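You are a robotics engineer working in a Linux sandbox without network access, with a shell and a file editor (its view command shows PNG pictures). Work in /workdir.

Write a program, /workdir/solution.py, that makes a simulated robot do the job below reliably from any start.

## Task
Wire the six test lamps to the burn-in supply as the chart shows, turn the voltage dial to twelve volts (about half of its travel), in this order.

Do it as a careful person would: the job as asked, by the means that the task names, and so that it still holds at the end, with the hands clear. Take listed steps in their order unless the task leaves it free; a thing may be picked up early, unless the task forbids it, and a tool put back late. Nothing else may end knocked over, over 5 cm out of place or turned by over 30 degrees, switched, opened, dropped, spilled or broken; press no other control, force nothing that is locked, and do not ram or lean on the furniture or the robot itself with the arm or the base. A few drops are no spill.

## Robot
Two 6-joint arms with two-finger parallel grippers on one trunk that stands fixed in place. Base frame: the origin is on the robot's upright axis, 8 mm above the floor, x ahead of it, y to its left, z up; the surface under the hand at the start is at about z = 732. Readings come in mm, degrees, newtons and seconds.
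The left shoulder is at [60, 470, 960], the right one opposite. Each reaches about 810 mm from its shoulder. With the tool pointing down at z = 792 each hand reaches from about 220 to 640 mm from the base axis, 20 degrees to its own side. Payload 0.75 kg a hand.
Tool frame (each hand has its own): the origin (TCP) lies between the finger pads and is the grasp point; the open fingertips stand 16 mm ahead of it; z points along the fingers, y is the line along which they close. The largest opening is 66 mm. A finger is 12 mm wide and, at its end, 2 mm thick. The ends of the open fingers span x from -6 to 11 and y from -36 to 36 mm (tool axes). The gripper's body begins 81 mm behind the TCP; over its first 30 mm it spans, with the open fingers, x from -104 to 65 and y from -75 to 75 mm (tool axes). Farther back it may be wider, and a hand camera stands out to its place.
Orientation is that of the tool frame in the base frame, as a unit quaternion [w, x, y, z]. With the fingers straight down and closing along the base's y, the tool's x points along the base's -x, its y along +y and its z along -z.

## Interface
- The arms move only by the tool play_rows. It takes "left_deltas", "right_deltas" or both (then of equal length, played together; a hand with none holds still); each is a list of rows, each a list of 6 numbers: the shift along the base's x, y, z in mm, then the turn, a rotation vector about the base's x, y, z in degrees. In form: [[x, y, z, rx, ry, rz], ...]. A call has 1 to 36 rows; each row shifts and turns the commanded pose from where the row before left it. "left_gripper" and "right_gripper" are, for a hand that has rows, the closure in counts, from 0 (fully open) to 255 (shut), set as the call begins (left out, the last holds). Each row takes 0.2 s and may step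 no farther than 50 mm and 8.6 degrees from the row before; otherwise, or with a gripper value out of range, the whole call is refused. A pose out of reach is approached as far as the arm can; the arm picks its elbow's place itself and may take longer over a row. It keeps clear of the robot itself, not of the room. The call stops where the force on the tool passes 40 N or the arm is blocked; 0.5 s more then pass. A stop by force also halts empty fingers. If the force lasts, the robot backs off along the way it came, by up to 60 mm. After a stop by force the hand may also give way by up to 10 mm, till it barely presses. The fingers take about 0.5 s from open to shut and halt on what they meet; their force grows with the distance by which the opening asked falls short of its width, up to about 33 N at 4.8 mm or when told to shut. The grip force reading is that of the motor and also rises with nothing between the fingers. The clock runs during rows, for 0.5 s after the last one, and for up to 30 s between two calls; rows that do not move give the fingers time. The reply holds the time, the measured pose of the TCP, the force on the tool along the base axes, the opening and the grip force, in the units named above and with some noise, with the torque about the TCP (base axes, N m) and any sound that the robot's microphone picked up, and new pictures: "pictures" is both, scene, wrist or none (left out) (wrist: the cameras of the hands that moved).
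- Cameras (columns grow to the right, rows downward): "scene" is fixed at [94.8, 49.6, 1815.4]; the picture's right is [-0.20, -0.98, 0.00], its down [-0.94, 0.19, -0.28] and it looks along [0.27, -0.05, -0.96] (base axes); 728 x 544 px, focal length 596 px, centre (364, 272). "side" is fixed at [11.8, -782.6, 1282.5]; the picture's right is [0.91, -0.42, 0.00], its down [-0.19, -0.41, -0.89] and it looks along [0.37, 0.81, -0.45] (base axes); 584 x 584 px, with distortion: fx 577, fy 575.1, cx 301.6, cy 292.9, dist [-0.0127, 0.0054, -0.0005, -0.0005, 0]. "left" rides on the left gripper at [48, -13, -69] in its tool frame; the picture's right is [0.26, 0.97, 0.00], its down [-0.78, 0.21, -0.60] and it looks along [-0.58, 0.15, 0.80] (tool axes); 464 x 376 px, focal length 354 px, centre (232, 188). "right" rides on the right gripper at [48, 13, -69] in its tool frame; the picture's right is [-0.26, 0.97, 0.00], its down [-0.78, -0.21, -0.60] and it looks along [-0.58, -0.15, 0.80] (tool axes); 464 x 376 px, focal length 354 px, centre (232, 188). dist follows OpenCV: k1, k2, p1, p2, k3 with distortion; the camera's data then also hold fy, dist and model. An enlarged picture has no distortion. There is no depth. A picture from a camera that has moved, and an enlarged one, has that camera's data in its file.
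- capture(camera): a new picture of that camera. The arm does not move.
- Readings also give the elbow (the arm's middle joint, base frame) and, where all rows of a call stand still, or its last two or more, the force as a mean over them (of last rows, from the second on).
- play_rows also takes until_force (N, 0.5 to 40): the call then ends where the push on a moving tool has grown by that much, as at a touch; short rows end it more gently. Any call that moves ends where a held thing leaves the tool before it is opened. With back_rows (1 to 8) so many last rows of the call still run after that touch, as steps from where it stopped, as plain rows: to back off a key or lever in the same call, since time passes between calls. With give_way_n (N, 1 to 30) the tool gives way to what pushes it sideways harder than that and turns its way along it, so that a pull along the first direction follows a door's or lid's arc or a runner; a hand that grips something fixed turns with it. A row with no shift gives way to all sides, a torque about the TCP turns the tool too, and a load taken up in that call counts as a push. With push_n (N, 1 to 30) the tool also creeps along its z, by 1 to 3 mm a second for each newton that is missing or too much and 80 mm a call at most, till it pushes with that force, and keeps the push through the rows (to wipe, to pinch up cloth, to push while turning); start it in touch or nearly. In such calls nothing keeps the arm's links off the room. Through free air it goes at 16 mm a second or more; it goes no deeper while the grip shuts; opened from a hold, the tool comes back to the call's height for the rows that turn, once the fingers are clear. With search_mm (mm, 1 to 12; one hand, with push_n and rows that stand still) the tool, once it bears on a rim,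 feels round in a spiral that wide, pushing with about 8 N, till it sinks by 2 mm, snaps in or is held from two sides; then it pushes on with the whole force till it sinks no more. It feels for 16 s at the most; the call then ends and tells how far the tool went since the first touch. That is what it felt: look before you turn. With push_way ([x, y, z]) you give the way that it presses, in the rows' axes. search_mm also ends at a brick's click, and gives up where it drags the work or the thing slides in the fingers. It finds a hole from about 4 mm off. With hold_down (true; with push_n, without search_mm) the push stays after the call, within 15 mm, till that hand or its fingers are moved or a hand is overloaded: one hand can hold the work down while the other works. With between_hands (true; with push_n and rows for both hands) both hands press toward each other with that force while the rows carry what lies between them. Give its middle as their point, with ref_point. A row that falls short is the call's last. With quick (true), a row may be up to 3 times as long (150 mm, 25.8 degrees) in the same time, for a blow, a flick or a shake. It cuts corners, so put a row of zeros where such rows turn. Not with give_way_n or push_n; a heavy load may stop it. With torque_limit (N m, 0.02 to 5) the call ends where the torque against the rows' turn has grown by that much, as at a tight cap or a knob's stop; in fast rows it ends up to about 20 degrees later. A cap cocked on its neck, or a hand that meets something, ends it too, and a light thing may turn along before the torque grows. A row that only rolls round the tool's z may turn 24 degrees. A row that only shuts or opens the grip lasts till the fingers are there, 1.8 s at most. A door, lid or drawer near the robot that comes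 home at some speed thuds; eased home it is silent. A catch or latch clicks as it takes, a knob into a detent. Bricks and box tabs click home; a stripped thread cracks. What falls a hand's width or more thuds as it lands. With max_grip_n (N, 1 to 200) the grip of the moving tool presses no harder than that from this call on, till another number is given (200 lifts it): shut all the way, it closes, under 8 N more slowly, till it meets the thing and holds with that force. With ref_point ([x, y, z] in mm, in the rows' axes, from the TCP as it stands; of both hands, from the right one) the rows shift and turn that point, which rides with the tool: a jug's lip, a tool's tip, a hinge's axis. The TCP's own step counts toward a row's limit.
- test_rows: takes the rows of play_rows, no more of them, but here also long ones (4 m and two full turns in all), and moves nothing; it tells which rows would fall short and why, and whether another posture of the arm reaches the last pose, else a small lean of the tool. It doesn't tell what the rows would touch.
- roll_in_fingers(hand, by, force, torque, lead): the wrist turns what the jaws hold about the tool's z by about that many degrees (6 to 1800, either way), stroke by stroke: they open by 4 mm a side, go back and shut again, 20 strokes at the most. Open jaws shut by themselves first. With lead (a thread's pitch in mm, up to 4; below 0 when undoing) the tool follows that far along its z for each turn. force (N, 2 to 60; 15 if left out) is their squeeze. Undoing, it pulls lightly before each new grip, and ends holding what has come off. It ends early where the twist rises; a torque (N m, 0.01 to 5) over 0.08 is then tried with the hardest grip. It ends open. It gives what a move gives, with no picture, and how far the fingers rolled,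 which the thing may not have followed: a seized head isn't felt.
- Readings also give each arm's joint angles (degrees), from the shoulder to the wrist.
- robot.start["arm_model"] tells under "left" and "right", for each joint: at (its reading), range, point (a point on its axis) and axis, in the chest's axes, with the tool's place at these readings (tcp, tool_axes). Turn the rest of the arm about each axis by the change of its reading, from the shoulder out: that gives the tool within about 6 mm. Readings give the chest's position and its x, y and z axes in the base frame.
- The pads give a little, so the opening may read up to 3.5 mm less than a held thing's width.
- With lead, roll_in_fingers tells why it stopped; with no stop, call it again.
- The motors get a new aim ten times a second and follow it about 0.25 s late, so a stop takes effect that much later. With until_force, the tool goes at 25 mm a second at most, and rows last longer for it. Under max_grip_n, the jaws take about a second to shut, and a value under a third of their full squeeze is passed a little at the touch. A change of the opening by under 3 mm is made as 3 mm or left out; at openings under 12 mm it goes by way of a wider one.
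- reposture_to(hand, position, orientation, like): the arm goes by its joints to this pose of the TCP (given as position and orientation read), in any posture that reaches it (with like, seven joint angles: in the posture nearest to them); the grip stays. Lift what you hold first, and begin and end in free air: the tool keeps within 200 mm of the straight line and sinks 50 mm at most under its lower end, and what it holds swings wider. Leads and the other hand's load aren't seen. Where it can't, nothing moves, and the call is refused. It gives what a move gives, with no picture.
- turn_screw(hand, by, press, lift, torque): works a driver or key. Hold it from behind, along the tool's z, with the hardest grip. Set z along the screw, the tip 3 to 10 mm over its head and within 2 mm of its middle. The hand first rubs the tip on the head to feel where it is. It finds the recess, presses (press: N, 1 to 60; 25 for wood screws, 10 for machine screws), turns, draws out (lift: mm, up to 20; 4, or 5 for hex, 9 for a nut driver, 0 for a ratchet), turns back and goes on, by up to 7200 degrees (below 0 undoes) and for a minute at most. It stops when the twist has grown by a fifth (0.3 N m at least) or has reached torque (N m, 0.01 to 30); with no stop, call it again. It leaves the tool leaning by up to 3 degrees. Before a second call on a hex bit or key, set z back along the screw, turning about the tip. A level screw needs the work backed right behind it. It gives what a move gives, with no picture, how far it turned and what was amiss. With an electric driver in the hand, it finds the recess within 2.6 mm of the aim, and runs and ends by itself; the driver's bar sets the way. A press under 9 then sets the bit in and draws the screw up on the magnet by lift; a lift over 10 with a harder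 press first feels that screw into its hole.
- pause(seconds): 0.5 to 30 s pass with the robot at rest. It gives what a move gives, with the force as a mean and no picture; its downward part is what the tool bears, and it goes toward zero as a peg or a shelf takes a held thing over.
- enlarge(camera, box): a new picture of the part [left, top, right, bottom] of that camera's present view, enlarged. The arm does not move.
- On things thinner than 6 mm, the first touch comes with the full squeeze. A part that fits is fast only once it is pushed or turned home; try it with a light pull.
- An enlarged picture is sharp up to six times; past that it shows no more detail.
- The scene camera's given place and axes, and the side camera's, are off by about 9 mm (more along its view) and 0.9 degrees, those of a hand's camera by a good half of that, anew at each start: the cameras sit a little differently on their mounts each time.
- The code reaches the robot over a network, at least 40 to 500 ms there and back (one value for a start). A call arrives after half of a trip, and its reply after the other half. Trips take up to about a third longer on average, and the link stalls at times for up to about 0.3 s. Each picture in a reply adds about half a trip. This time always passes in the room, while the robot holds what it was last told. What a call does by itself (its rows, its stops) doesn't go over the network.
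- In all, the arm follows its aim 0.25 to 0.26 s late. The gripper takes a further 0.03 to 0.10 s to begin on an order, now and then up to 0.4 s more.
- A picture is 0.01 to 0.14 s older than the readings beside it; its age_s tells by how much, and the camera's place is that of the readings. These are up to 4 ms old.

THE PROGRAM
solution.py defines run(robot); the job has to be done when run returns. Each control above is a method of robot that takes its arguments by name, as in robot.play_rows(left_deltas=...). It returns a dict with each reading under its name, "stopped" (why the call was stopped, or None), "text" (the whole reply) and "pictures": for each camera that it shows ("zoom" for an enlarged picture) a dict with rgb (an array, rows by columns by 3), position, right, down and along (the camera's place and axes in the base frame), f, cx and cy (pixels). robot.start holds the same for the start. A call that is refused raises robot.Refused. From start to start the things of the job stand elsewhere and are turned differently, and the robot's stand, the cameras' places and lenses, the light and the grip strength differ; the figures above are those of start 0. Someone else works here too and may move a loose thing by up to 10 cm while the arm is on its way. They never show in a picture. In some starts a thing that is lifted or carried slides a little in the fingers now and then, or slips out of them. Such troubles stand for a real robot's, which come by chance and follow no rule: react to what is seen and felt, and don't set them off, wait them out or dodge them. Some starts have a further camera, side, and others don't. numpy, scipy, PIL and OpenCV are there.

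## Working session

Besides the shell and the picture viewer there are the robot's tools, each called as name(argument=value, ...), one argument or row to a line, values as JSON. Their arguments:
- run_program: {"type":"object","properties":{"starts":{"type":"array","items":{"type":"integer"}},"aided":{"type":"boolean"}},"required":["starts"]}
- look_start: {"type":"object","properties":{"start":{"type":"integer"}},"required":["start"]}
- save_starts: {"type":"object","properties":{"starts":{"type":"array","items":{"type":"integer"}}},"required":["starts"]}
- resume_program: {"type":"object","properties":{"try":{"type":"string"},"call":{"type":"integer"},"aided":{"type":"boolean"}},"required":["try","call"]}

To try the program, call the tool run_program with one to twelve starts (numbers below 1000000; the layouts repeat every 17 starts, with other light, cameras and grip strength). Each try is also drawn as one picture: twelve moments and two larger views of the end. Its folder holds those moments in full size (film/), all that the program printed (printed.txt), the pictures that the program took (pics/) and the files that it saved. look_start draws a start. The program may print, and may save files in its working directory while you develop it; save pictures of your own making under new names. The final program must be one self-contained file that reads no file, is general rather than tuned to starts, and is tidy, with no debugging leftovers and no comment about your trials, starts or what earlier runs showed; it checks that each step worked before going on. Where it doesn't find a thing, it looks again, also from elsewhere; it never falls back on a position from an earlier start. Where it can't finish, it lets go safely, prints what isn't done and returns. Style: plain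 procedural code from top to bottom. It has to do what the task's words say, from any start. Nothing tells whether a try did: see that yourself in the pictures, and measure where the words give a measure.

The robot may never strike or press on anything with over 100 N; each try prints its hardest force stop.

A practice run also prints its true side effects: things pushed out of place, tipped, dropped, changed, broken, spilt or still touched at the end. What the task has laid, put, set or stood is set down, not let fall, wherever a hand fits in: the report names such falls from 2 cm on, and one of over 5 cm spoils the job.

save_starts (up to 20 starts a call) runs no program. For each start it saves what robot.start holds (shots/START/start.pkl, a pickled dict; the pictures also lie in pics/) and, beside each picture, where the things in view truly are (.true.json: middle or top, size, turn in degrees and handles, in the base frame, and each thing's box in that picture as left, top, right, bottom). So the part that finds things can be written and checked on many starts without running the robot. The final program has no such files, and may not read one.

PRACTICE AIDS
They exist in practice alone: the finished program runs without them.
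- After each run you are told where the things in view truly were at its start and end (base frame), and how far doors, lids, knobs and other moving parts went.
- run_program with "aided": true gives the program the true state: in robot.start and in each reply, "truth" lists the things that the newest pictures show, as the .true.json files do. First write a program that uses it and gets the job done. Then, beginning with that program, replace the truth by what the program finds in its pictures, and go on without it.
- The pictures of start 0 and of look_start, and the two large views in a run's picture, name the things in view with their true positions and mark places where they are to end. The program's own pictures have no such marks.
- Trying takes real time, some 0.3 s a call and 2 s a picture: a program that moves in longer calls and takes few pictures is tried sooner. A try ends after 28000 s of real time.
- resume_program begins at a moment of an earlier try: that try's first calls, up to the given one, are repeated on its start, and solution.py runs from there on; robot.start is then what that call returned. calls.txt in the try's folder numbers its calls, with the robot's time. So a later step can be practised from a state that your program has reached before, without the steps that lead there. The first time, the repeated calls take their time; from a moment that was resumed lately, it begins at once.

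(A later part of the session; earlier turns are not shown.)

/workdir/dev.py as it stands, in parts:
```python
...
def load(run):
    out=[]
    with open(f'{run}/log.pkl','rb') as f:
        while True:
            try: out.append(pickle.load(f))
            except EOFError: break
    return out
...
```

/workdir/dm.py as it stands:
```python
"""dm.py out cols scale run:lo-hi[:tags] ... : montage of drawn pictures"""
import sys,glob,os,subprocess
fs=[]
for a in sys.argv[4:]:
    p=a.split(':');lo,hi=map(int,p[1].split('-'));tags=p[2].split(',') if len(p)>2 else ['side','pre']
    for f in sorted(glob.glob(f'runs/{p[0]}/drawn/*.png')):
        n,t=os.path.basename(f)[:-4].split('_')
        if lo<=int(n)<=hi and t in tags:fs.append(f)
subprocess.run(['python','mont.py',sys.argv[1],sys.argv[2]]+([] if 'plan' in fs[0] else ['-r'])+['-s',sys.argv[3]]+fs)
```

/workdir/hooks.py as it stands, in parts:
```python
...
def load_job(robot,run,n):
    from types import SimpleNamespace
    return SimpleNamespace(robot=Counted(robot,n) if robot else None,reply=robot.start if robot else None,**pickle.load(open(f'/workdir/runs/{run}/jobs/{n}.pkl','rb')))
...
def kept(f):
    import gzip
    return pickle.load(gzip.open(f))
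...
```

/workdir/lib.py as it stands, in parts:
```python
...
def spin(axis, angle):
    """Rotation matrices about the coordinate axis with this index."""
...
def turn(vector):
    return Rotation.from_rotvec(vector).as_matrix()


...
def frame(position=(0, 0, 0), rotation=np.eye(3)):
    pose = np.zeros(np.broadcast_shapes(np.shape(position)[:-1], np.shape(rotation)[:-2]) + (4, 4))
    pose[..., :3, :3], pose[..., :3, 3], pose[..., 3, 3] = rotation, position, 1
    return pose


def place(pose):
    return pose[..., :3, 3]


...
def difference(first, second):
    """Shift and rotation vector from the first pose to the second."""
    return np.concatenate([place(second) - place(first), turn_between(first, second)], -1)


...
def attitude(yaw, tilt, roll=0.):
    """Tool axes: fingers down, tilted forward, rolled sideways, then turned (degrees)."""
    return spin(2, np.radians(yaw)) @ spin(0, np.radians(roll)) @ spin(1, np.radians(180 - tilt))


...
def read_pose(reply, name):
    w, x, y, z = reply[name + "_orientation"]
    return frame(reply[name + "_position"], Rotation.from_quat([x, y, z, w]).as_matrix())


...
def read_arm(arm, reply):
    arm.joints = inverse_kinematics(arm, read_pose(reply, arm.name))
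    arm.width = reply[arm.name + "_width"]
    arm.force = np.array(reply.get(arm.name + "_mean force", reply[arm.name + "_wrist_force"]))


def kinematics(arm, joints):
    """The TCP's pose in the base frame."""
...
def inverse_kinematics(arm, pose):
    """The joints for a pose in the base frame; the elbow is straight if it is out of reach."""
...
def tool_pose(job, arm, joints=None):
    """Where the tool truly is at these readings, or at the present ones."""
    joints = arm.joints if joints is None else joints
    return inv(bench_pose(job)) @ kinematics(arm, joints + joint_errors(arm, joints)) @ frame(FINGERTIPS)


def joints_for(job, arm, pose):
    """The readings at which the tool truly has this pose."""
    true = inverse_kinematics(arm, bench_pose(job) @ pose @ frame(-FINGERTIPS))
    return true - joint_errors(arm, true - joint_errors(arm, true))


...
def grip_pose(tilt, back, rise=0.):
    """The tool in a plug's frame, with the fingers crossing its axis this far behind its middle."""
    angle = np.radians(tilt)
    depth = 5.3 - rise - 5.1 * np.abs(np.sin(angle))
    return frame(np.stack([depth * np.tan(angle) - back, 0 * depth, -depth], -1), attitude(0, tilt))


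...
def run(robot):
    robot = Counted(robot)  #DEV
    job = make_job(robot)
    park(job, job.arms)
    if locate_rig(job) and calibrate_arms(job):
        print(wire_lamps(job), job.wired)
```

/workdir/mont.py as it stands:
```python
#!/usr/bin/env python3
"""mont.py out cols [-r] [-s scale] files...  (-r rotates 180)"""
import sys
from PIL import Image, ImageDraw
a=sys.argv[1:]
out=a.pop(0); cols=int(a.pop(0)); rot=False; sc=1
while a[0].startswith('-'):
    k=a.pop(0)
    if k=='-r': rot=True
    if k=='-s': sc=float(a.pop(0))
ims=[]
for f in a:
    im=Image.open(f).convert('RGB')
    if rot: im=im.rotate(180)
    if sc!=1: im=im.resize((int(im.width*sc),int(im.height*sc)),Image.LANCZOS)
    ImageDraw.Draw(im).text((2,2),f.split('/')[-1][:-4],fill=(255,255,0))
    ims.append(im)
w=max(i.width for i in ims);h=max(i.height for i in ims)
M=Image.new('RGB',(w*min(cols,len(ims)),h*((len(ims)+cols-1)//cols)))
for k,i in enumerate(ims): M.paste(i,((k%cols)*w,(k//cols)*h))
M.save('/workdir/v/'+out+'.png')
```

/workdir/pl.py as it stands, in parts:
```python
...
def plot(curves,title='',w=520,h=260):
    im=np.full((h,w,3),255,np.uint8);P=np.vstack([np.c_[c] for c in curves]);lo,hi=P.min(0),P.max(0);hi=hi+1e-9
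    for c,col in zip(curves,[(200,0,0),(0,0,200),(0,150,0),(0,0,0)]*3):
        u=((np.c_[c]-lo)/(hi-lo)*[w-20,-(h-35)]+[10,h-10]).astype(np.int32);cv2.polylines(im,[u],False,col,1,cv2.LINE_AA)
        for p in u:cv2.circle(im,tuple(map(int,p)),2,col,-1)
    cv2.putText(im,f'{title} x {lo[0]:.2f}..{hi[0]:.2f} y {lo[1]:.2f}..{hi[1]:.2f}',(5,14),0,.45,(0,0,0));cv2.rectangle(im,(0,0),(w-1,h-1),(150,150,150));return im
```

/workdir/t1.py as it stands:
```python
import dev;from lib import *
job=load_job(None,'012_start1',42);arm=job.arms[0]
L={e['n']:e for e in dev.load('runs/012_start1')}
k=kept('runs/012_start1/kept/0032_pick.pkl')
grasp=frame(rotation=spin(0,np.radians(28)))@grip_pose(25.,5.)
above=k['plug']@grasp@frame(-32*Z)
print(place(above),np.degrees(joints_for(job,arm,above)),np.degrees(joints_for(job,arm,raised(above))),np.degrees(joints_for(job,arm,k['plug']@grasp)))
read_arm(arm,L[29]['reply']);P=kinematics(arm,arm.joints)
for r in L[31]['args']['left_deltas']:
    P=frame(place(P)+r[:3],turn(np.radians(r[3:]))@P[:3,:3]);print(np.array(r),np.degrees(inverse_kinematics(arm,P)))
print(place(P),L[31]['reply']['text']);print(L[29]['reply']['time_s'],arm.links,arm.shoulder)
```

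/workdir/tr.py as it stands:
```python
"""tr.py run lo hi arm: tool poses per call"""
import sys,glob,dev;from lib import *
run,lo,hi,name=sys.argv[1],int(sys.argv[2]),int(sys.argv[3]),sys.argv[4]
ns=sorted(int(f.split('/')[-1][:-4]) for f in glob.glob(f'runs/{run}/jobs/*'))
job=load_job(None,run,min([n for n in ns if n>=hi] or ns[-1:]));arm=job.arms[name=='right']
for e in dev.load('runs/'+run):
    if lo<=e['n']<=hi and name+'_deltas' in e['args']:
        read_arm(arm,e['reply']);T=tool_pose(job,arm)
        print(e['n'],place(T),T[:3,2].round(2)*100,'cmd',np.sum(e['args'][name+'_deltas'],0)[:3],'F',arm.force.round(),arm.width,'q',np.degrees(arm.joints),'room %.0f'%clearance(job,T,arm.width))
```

```bash
cd /workdir && python t1.py 2>&1 | head -4; python - <<'E'
from lib import *
job=load_job(None,'012_start1',42);arm=job.arms[0]
print(np.degrees(arm.error[:10]),arm.error[10:13])
k=kept('runs/012_start1/kept/0032_pick.pkl')
grasp=frame(rotation=spin(0,np.radians(28)))@grip_pose(25.,5.)
for d in(32,17,0):
    T=k['plug']@grasp@frame(-d*Z);q=joints_for(job,arm,T);print(difference(T,tool_pose(job,arm,q))*D6)
E
```

```text
[ -42.5 -103.    29.3] [-53.8  67.8  49.2  14.   30.   27.5] [-58.4  57.1  61.5  20.3  29.7  18. ] [-53.4  75.3  39.   12.4  32.5  29.5]
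[ 3.9  0.3 -4.9  0.4 -1.5 -5.8] [-63.5  61.6  35.7  14.3  71.9 -45. ]
[ 3.9  0.3 -4.9  0.4 -1.6 -5.5] [-63.3  60.5  38.9  15.   68.1 -40.1]
[ 3.9  0.3 -4.9  0.5 -1.7 -5.5] [-63.   59.7  41.8  15.7  64.3 -35.1]
[-0.2 -0.2 -0.5  1.1 -2.3  1.3  0.  -0.9 -1.   0.1] [ 7.   4.  -5.9]
[ 0. -0.  0. -0. -0. -0.]
[ 0. -0.  0. -0. -0. -0.]
[ 0. -0.  0. -0. -0. -0.]
```

```bash
cd /workdir && cat pl.py | head -20; cat > t1.py <<'E'
import dev,sys;from lib import *
def track(run,name):
    job=load_job(None,run,24);arm=job.arms[name=='right']
    st=pickle.load(open(f"shots/{run.split('start')[1]}/start.pkl",'rb'));P=read_pose(st,name);out=[];last=None
    for e in dev.load('runs/'+run):
        if e['name']!='play_rows':continue
        rows=e['args'].get(name+'_deltas',[])
        Q=[inverse_kinematics(arm,P)]
        for r in rows:P=frame(place(P)+r[:3],turn(np.radians(r[3:]))@P[:3,:3]);Q.append(inverse_kinematics(arm,P))
        read_arm(arm,e['reply'])
        if e['reply']['stopped'] and rows:P=read_pose(e['reply'],name)
        if rows:
            q=arm.joints;W=lambda q:place(kinematics(arm,q))-arm.links[2]*kinematics(arm,q)[...,:3,2]
            J=(W(q+np.eye(6)*1e-4)-W(q))/1e-4
            out.append(np.r_[e['n'],np.degrees(inverse_kinematics(arm,P)-q),np.degrees(q),(J@-arm.force)[:3]/1000,bool(e['reply']['stopped'])])
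    return np.array(out)
if __name__=='__main__':
  np.set_printoptions(precision=2)
  o=track('012_start1','left')
  print(o[:42][:,[0,1,2,3,4,5,6,8,9,13,14,15,16]])
  print(np.percentile(o[:,1:7],[0,5,50,95,100],axis=0))
E
python t1.py
```

```text
import numpy as np,cv2
def plot(curves,title='',w=520,h=260):
    im=np.full((h,w,3),255,np.uint8);P=np.vstack([np.c_[c] for c in curves]);lo,hi=P.min(0),P.max(0);hi=hi+1e-9
    for c,col in zip(curves,[(200,0,0),(0,0,200),(0,150,0),(0,0,0)]*3):
        u=((np.c_[c]-lo)/(hi-lo)*[w-20,-(h-35)]+[10,h-10]).astype(np.int32);cv2.polylines(im,[u],False,col,1,cv2.LINE_AA)
        for p in u:cv2.circle(im,tuple(map(int,p)),2,col,-1)
    cv2.putText(im,f'{title} x {lo[0]:.2f}..{hi[0]:.2f} y {lo[1]:.2f}..{hi[1]:.2f}',(5,14),0,.45,(0,0,0));cv2.rectangle(im,(0,0),(w-1,h-1),(150,150,150));return im
[[  1.    -0.63   0.36   0.15   0.62  -0.46  -0.5    1.01  90.35  -0.01   1.1   -1.67   0.  ]
 [  6.     0.2    0.57  -0.36   0.39  -0.29  -0.41  20.29  93.66   0.34   1.76  -1.36   0.  ]
 [  9.     0.16   1.5   -0.52  -0.01  -0.1    0.    24.5   97.65   0.18   1.7    1.64   0.  ]
 [ 12.    -0.44   0.67   0.23   1.22  -1.53  -1.51  24.61 113.28   0.06   1.35   1.28   0.  ]
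 [ 15.    -0.26   0.94  -1.05   0.54   0.21  -0.84  38.98  92.21  -0.1    1.3   -1.55   0.  ]
 [ 18.     0.18   0.97  -1.32  -0.71   0.24   0.4   41.52  87.89  -0.25   1.18  -1.51   0.  ]
 [ 21.    -0.08   1.    -0.73  -0.7    0.68   0.61  39.52  97.69   0.52   1.21   1.45   0.  ]
 [ 24.    -0.79   0.57   0.05   0.66  -0.55  -0.27   0.99  89.32  -0.09   1.09  -1.88   0.  ]
 [ 29.     0.04   1.4   -2.04   0.3    1.21  -0.25  62.76  32.22   0.09   2.08   1.48   0.  ]
 [ 31.    -0.24   0.47  -0.44   3.03  -0.8   -3.03  70.16  48.45  -0.19   1.89  -1.41   0.  ]
 [ 33.    -0.06   1.32  -1.1    1.61  -0.3   -1.61  77.93  30.19   0.49   4.79   0.43   0.  ]
 [ 34.    -0.04   0.83  -0.58   1.79  -0.74  -1.72  80.28  25.47   0.78   4.13   0.23   0.  ]
 [ 35.    -0.01   1.51  -2.32   1.84   0.11  -1.28  80.99  24.27   0.61   4.08   0.34   0.  ]
 [ 36.    -0.07   1.93  -2.95   1.68   0.72  -1.43  81.16  23.96   0.36   3.33   1.07   0.  ]
 [ 37.    -0.32   1.96  -2.24   1.39   0.86  -1.32  81.04  24.5    0.07   6.42   3.11   0.  ]
 [ 38.    -0.62   1.5   -2.12   1.77   0.76  -1.64  81.5   24.38  -0.64   4.67   1.89   0.  ]
 [ 39.    -0.46   0.14  -0.65   1.9   -0.66  -1.69  81.92  22.3   -0.09   1.71  -0.25   0.  ]
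 [ 40.    -0.24   0.49  -1.67   1.92   0.11  -1.68  81.58  23.31   0.6    1.17   1.92   0.  ]
 [ 41.    -0.73  -2.27  -0.01   2.9   -0.6   -2.99  61.95  51.64  -0.06  -3.13   1.29   0.  ]
 [ 42.    -0.92  -1.12   0.31   0.89  -0.6   -1.14   0.92  86.36  -0.08  -2.46  -2.03   0.  ]
 [ 47.    -0.08   1.31  -0.63   0.11   0.19  -0.54  31.02 102.48   0.18   1.61   1.48   0.  ]
 [ 49.     0.45   0.45  -0.    -0.62  -0.91   0.2   55.27  68.63   0.41   2.03   1.41   0.  ]
 [ 51.     0.57  -1.75   0.4   -1.02  -1.2    0.7   55.26  71.05   0.33  -1.79   1.49   0.  ]
 [ 52.     0.71   0.25   0.33  -0.83  -1.17   0.83  55.98  72.53   0.08   2.04   1.6    0.  ]
 [ 53.     0.72   0.22   0.36  -0.77  -1.39   0.74  56.33  72.88   0.22   1.9    1.56   0.  ]
 [ 54.     0.67   0.2    0.37  -0.75  -1.37   0.86  56.35  72.87   0.45   2.65   1.26   0.  ]
 [ 55.     0.49  -2.52   0.39  -1.12  -1.31   0.69  51.31  67.14  -0.26  -3.54  -2.08   0.  ]
 [ 56.     0.28   0.93  -2.05  -0.33   0.87   0.61  60.14  55.83   0.26   2.06  -1.26   0.  ]
 [ 61.    -0.07  -1.42  -1.07   0.26   0.38  -0.08  60.15  55.73  -0.01  -2.08  -0.15   0.  ]
 [ 62.     0.15   0.98  -1.9    0.12   0.81  -0.11  60.33  55.34   0.33   1.82  -0.91   0.  ]
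 [ 63.     0.23   0.7   -1.53  -0.13   0.71   0.22  61.67  53.29   0.02   1.47  -1.73   0.  ]
 [ 64.     0.17   0.63  -1.46  -0.16   0.78   0.22  62.03  52.42   0.22   1.32  -1.88   0.  ]
 [ 65.     0.19   0.76  -1.82  -0.27   1.06   0.41  62.29  51.97   0.18   1.44  -1.64   0.  ]
 [ 66.     0.21   0.79  -1.92  -0.3    1.01   0.37  62.69  51.13   0.42   1.54  -1.8    0.  ]
 [ 67.     0.38   0.9   -2.24  -0.02   1.03   0.27  62.87  50.77   1.12   2.2   -0.63   0.  ]
 [ 68.     0.78   0.81  -2.32   0.57   0.92  -0.29  62.9   50.7    2.43   2.3   -0.95   0.  ]
 [ 69.     1.03   0.6   -2.09   0.77   0.62  -0.16  63.2   50.12   2.85   1.86  -2.37   0.  ]
 [ 70.     1.02   0.55  -2.04   0.88   0.65   0.03  63.25  50.03   2.85   2.02  -1.99   0.  ]
 [ 71.     1.55   0.57  -2.25   1.15   0.58   0.07  63.28  49.96   4.18   1.95  -0.93   0.  ]
 [ 72.     2.16   0.45  -2.24   1.5    0.36   0.04  63.35  49.8    5.75   1.59  -1.03   0.  ]
 [ 73.     2.71   0.38  -2.37   1.72   0.43  -0.46  63.44  49.71   7.23   2.02  -2.6    0.  ]
 [ 74.     3.22   0.33  -2.5    1.89   0.41   0.36  63.63  49.36   7.96   2.55  -2.81   0.  ]]
[[ -2.45  -4.07  -2.95 -10.87  -5.43  -4.73]
 [ -1.71  -2.07  -1.68  -1.61  -3.7   -2.17]
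 [  0.08   0.43   0.24   0.55  -0.62  -0.32]
 [  2.16   1.99   2.68   2.47   0.76   1.63]
 [  4.16   3.82   5.28   4.35   1.21  10.66]]
```

```bash
cd /workdir && cat > t1.py <<'E'
import dev,sys;from lib import *
def data(run,name):
    job=load_job(None,run,24);arm=job.arms[name=='right']
    st=pickle.load(open(f"shots/{run.split('start')[1]}/start.pkl",'rb'));P0=P=read_pose(st,name);out=[]
    for e in dev.load('runs/'+run):
        if e['name']!='play_rows':continue
        rows=e['args'].get(name+'_deltas',[])
        for r in rows:P=frame(place(P)+r[:3],turn(np.radians(r[3:]))@P[:3,:3])
        read_arm(arm,e['reply'])
        if e['reply']['stopped']:break
        if rows:
            q=arm.joints;W=lambda q:place(kinematics(arm,q))-arm.links[2]*kinematics(arm,q)[...,:3,2]
            J=(W(q+np.eye(6)*1e-4)-W(q))/1e-4
            out.append((e['n'],P,q,(J@-arm.force)[:3]/1000))
    return arm,P0,[np.array(c) for c in zip(*out)]
if __name__=='__main__':
  np.set_printoptions(precision=2)
  import pl;ims=[]
  for run,name in(('012_start0','left'),('012_start0','right'),('012_start1','left'),('012_start6','left')):
    arm,P0,(n,P,q,tau)=data(run,name)
    def lead(x):return np.degrees(inverse_kinematics(arm,frame(place(P)+x[:3],P[:,:3,:3]@turn(x[3:6])))-q)
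    def res(x):l=lead(x);return np.r_[(l[:,:3]-tau*x[6:9]-x[9:12]).ravel(),l[:,3:].ravel()*.5,x[9:12]]
    x=least_squares(res,np.r_[np.zeros(6),.5,.5,.4,0,0,0],loss='soft_l1',f_scale=.15).x
    l=lead(x);print(run,name,x[:3],np.degrees(x[3:6]),np.degrees(Rotation.from_matrix(P0[:3,:3].T@attitude(0,0)).as_rotvec()),1/x[6:9],x[9:],'rms',np.median(np.abs(l[:,:3]-tau*x[6:9]-x[9:]),0)*1.5,np.percentile(l[:,3:],[10,90],axis=0).ravel())
    ims.append(np.hstack([pl.plot([(tau[i:i+1,j],l[i:i+1,j]) for i in range(0)]or[(tau[np.argsort(tau[:,j]),j],l[np.argsort(tau[:,j]),j])],f'j{j}') for j in range(3)]))
  cv2.imwrite('v/a.png',np.vstack(ims[:2]))
E
python t1.py
```

```text
012_start0 left [ 0.9   0.79 10.48] [ 1.05 -0.7  -0.19] [ 0.69 -0.46 -0.  ] [2.81 4.95 4.04] [ 0.14 -0.88 -0.56] rms [0.15 0.37 0.27] [-0.31 -0.51 -0.39  0.84  0.51  0.44]
012_start0 right [ 1.33 -1.27  6.83] [-0.63 -1.01  0.36] [-0.34 -0.69  0.11] [2.62 3.09 4.12] [-0.18 -1.12 -0.56] rms [0.15 0.49 0.38] [-1.16 -0.54 -0.68  0.25  0.59  0.48]
012_start1 left [1.65 1.18 8.32] [ 0.76 -0.8  -0.2 ] [ 0.57 -0.34 -0.  ] [2.67 3.16 8.  ] [ 0.22 -1.24 -0.35] rms [0.16 0.42 0.48] [-0.13 -0.66 -0.4   1.1   0.42  0.31]
012_start6 left [-1.46  0.5   9.75] [ 0.76 -0.77 -0.14] [ 0.46 -0.46 -0.11] [2.67 4.7  6.09] [-0.01 -1.01 -0.44] rms [0.2  0.47 0.48] [-0.23 -0.51 -0.4   1.22  0.54  0.42]
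```

View /workdir/v/a.png

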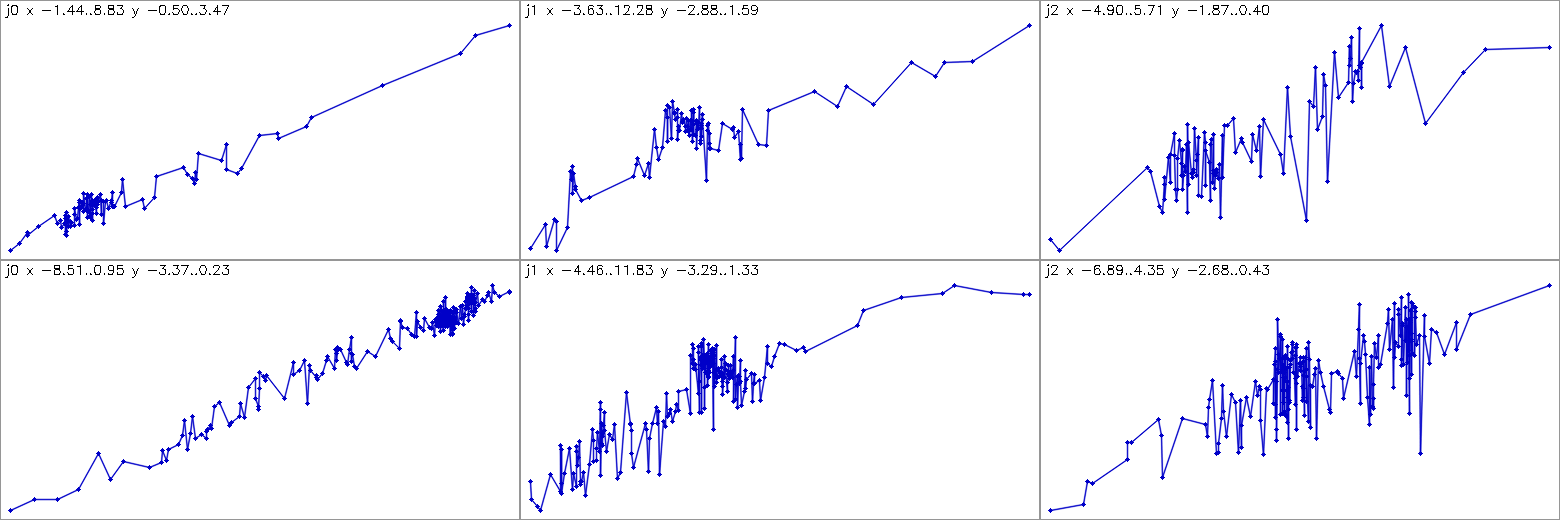

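```bash
cd /workdir && cat > t3.py <<'E'
from t1 import *
np.set_printoptions(precision=2)
import pl;ims=[]
def feats(q):
    up=spin(1,q[...,1]);fore=up@spin(1,q[...,2]);r=fore@spin(2,q[...,3]);hand=r@spin(1,q[...,4])@spin(2,q[...,5])
    axes=[Y,Y,fore[...,2],r[...,1],hand[...,2]]
    vec=[up[...,2],up[...,0],fore[...,2],hand[...,2],hand[...,0]]
    F=np.array([[-np.cross(a,v)[...,2] for v in vec] for a in axes]) # joint,vec,n
    F[1:,:2]=0;F[2:,2]=0
    return np.moveaxis(F,-1,0)
D=[(r,h,*data(r,h)) for r in('012_start0','012_start1','012_start4','012_start6') for h in('left','right')]
for run,name,arm,P0,(n,P,q,tau) in D:
    if len(n)<50:continue
    F=feats(q)
    def lead(x):return np.degrees(inverse_kinematics(arm,frame(place(P)+x[:3],P[:,:3,:3]@P0[:3,:3].T@attitude(0,0)))-q)
    def free(x):
        l=lead(x);l[:,1]-=F[:,0]@x[9:14];l[:,2]-=F[:,1,2:]@x[14:17];l[:,3]-=F[:,2,3]*x[3];l[:,4]-=F[:,3,3]*x[4];l[:,5]-=F[:,4,4]*x[5];return l
    def res(x):l=free(x);return np.r_[(l[:,:3]-tau*x[6:9]).ravel(),l[:,3:].ravel()*.5,x[9:17]*.05]
    x=least_squares(res,np.r_[np.zeros(6),.5,.5,.4,np.zeros(8)],loss='soft_l1',f_scale=.15).x
    l=free(x);print(run,name,len(n),x[:3],x[3:6],1/x[6:9],x[9:14],x[14:],'rms',np.median(np.abs(l[:,:3]-tau*x[6:9]),0)*1.5,np.percentile(l[:,3:],[10,90],axis=0).ravel())
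    ims.append(np.hstack([pl.plot([(tau[np.argsort(tau[:,j]),j],l[np.argsort(tau[:,j]),j])],f'j{j}') for j in range(3)]))
cv2.imwrite('v/a.png',np.vstack(ims[:2]))
E
python t3.py
```

```text
012_start0 left 115 [-0.33  1.78  9.1 ] [-0.49  0.21  1.36] [2.66 4.75 3.92] [-0.16 -0.   -1.   -0.57 -0.26] [-0.36 -0.51  0.01] rms [0.2  0.39 0.31] [-0.51 -0.58 -0.55  1.17  0.67  0.64]
012_start0 right 234 [-1.2  -1.26  4.55] [0.17 0.73 0.15] [2.58 2.65 4.11] [-1.31  0.35 -0.39  0.63  0.26] [-0.22 -0.84  0.09] rms [0.19 0.37 0.37] [-1.17 -0.61 -0.73  0.37  0.54  0.57]
012_start6 left 89 [-2.39  1.69  7.43] [-0.14  1.02  4.21] [2.64 3.63 4.83] [ 0.66  0.65 -2.51 -1.86 -0.96] [-0.17 -0.78 -0.03] rms [0.19 0.43 0.41] [-0.34 -0.67 -0.45  1.16  0.45  0.58]
```

View /workdir/v/a.png

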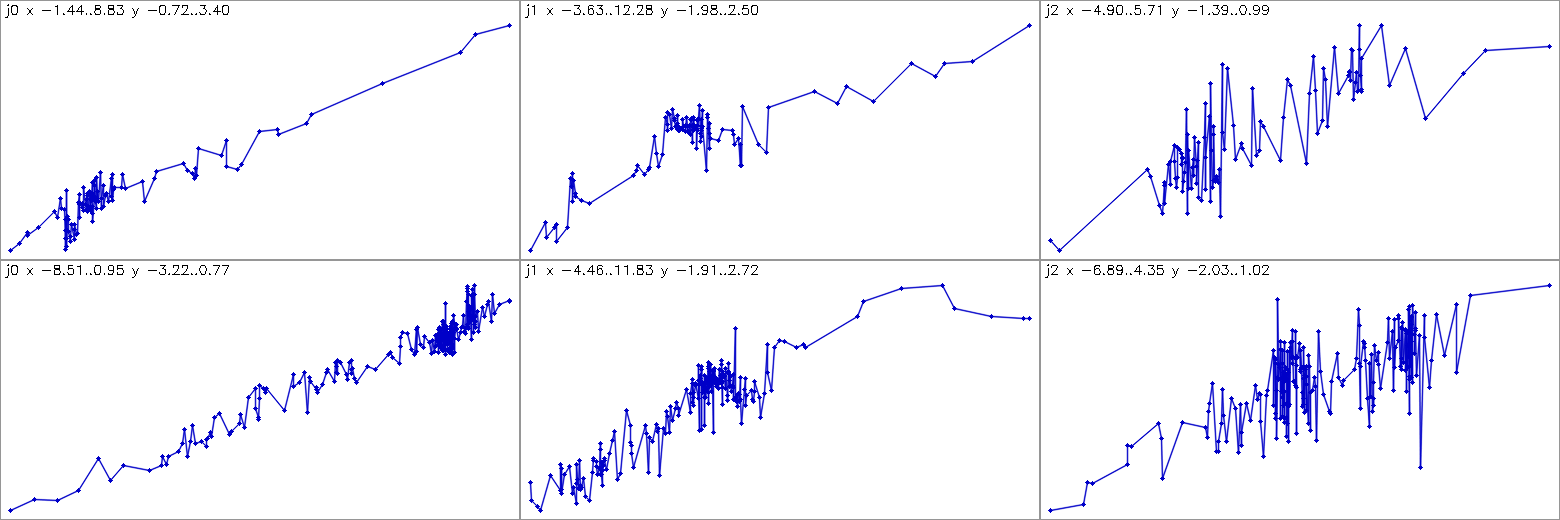

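```bash
cd /workdir && python dm.py a 4 0.8 012_start0:328-345:pre,own 012_start0:382-387 012_start0:572-590:side,own 012_start4:518-526 ; python dm.py b 3 0.7 012_start0:340-410:obs 012_start0:580-590:obs; python tr.py 012_start4 86 100 right;python tr.py 012_start0 592 596 left
```

```text
86 [-28.7 105.7  40.8] [ 32.  50. -81.] cmd [ 7.1 -3.5  0.9] F [-15. -16.   4.] 11.9 q [58.4 70.8 38.2 -0.4 34.9 59.1] room 21
87 [-28.2 105.5  40.7] [ 32.  50. -80.] cmd [ 7.9 -4.5  1.3] F [-9. -2.  5.] 11.9 q [58.5 70.8 38.2 -0.7 34.8 59.5] room 20
88 [-28.1 105.6  40.7] [ 32.  50. -80.] cmd [ 9.7 -5.4  1.2] F [-12.  -0.   5.] 11.9 q [58.4 70.9 38.1 -0.3 34.9 59.3] room 20
89 [-25.2 104.9  40.6] [ 33.  50. -80.] cmd [11.4 -7.   1.5] F [-19.  -5.   5.] 11.9 q [58.2 70.8 38.4 -0.6 34.2 59.5] room 18
90 [-23.9 104.8  40.3] [ 33.  50. -80.] cmd [ 2.6  0.3 -0. ] F [-31. -24.   5.] 11.9 q [58.1 71.  38.2 -0.6 34.2 59.2] room 17
91 [-23.9 104.9  40.3] [ 33.  50. -80.] cmd [0. 0. 0.] F [1. 1. 2.] 11.9 q [58.1 71.  38.1 -0.7 34.2 59.4] room 17
92 [-24.2 104.3  40.1] [ 34.  50. -80.] cmd [-6.   2.3 10.6] F [20. 28. -6.] 11.9 q [58.2 70.7 39.  -1.2 33.4 59.8] room 17
93 [-24.1 101.7  42.3] [ 35.  50. -79.] cmd [-15.3  -0.4  -0.1] F [-13. -20.  -1.] 12.1 q [58.3 69.5 41.1 -2.4 31.9 60.6] room 18
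94 [-33.3 102.8  48. ] [ 35.  51. -79.] cmd [-32.2  -2.9 -11.3] F [-21. -28.   4.] 11.9 q [59.1 67.9 43.3 -3.5 31.3 62.4] room 28
96 [-134.    83.2   31.4] [ 33.   0. -94.] cmd [-109.3   -9.3  -33.2] F [1. 3. 4.] 11.7 q [ 71.6  82.1  11.5 -19.   80.3  68.6] room 36
97 [-139.7   83.8   15.6] [ 33.   0. -94.] cmd [ -8.5   4.8 -24.9] F [1. 2. 4.] 11.7 q [ 72.1  81.9  14.9 -19.3  77.4  70.4] room 25
98 [-139.5   81.9    8.3] [ 34.  -0. -94.] cmd [ 3.2  1.7 10.4] F [ 8. 27. -1.] 11.7 q [ 72.1  82.1  16.1 -19.6  76.4  70.6] room 25
99 [-139.7   81.8   10.3] [ 33.  -0. -94.] cmd [0. 0. 0.] F [ 4. 12. -1.] 22.7 q [ 72.1  81.9  15.9 -19.4  76.8  70.7] room 25
100 [-147.7   78.7   62.4] [ 33.  -2. -94.] cmd [-10.4  -1.1  66.9] F [-1. -5. -6.] 22.7 q [ 72.8  77.8  14.2 -19.3  83.7  69.1] room 38
592 [-104.3   36.    10.5] [ 12.   1. -99.] cmd [ 3.  -0.1  9. ] F [17. 20.  6.] 11.9 q [-59.2  65.   50.7  10.7  61.5 -60.3] room 44
593 [-139.    13.2    9.5] [  10.   -2. -100.] cmd [0. 0. 0.] F [10.  6.  3.] 22.4 q [-62.7  65.   50.8   8.7  61.1 -60.1] room 58
594 [-144.3   16.4   54. ] [   8.    1. -100.] cmd [-1.4 -5.3 74.5] F [  7.  10. -10.] 22.4 q [-63.   60.9  49.6   8.4  68.  -59.4] room 79
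595 [-147.7   29.5   82.1] [   6.    6. -100.] cmd [-306.7  187.   250. ] F [-6. 15.  1.] 22.8 q [-62.8  58.7  48.3   8.6  74.9 -56.6] room 91
```

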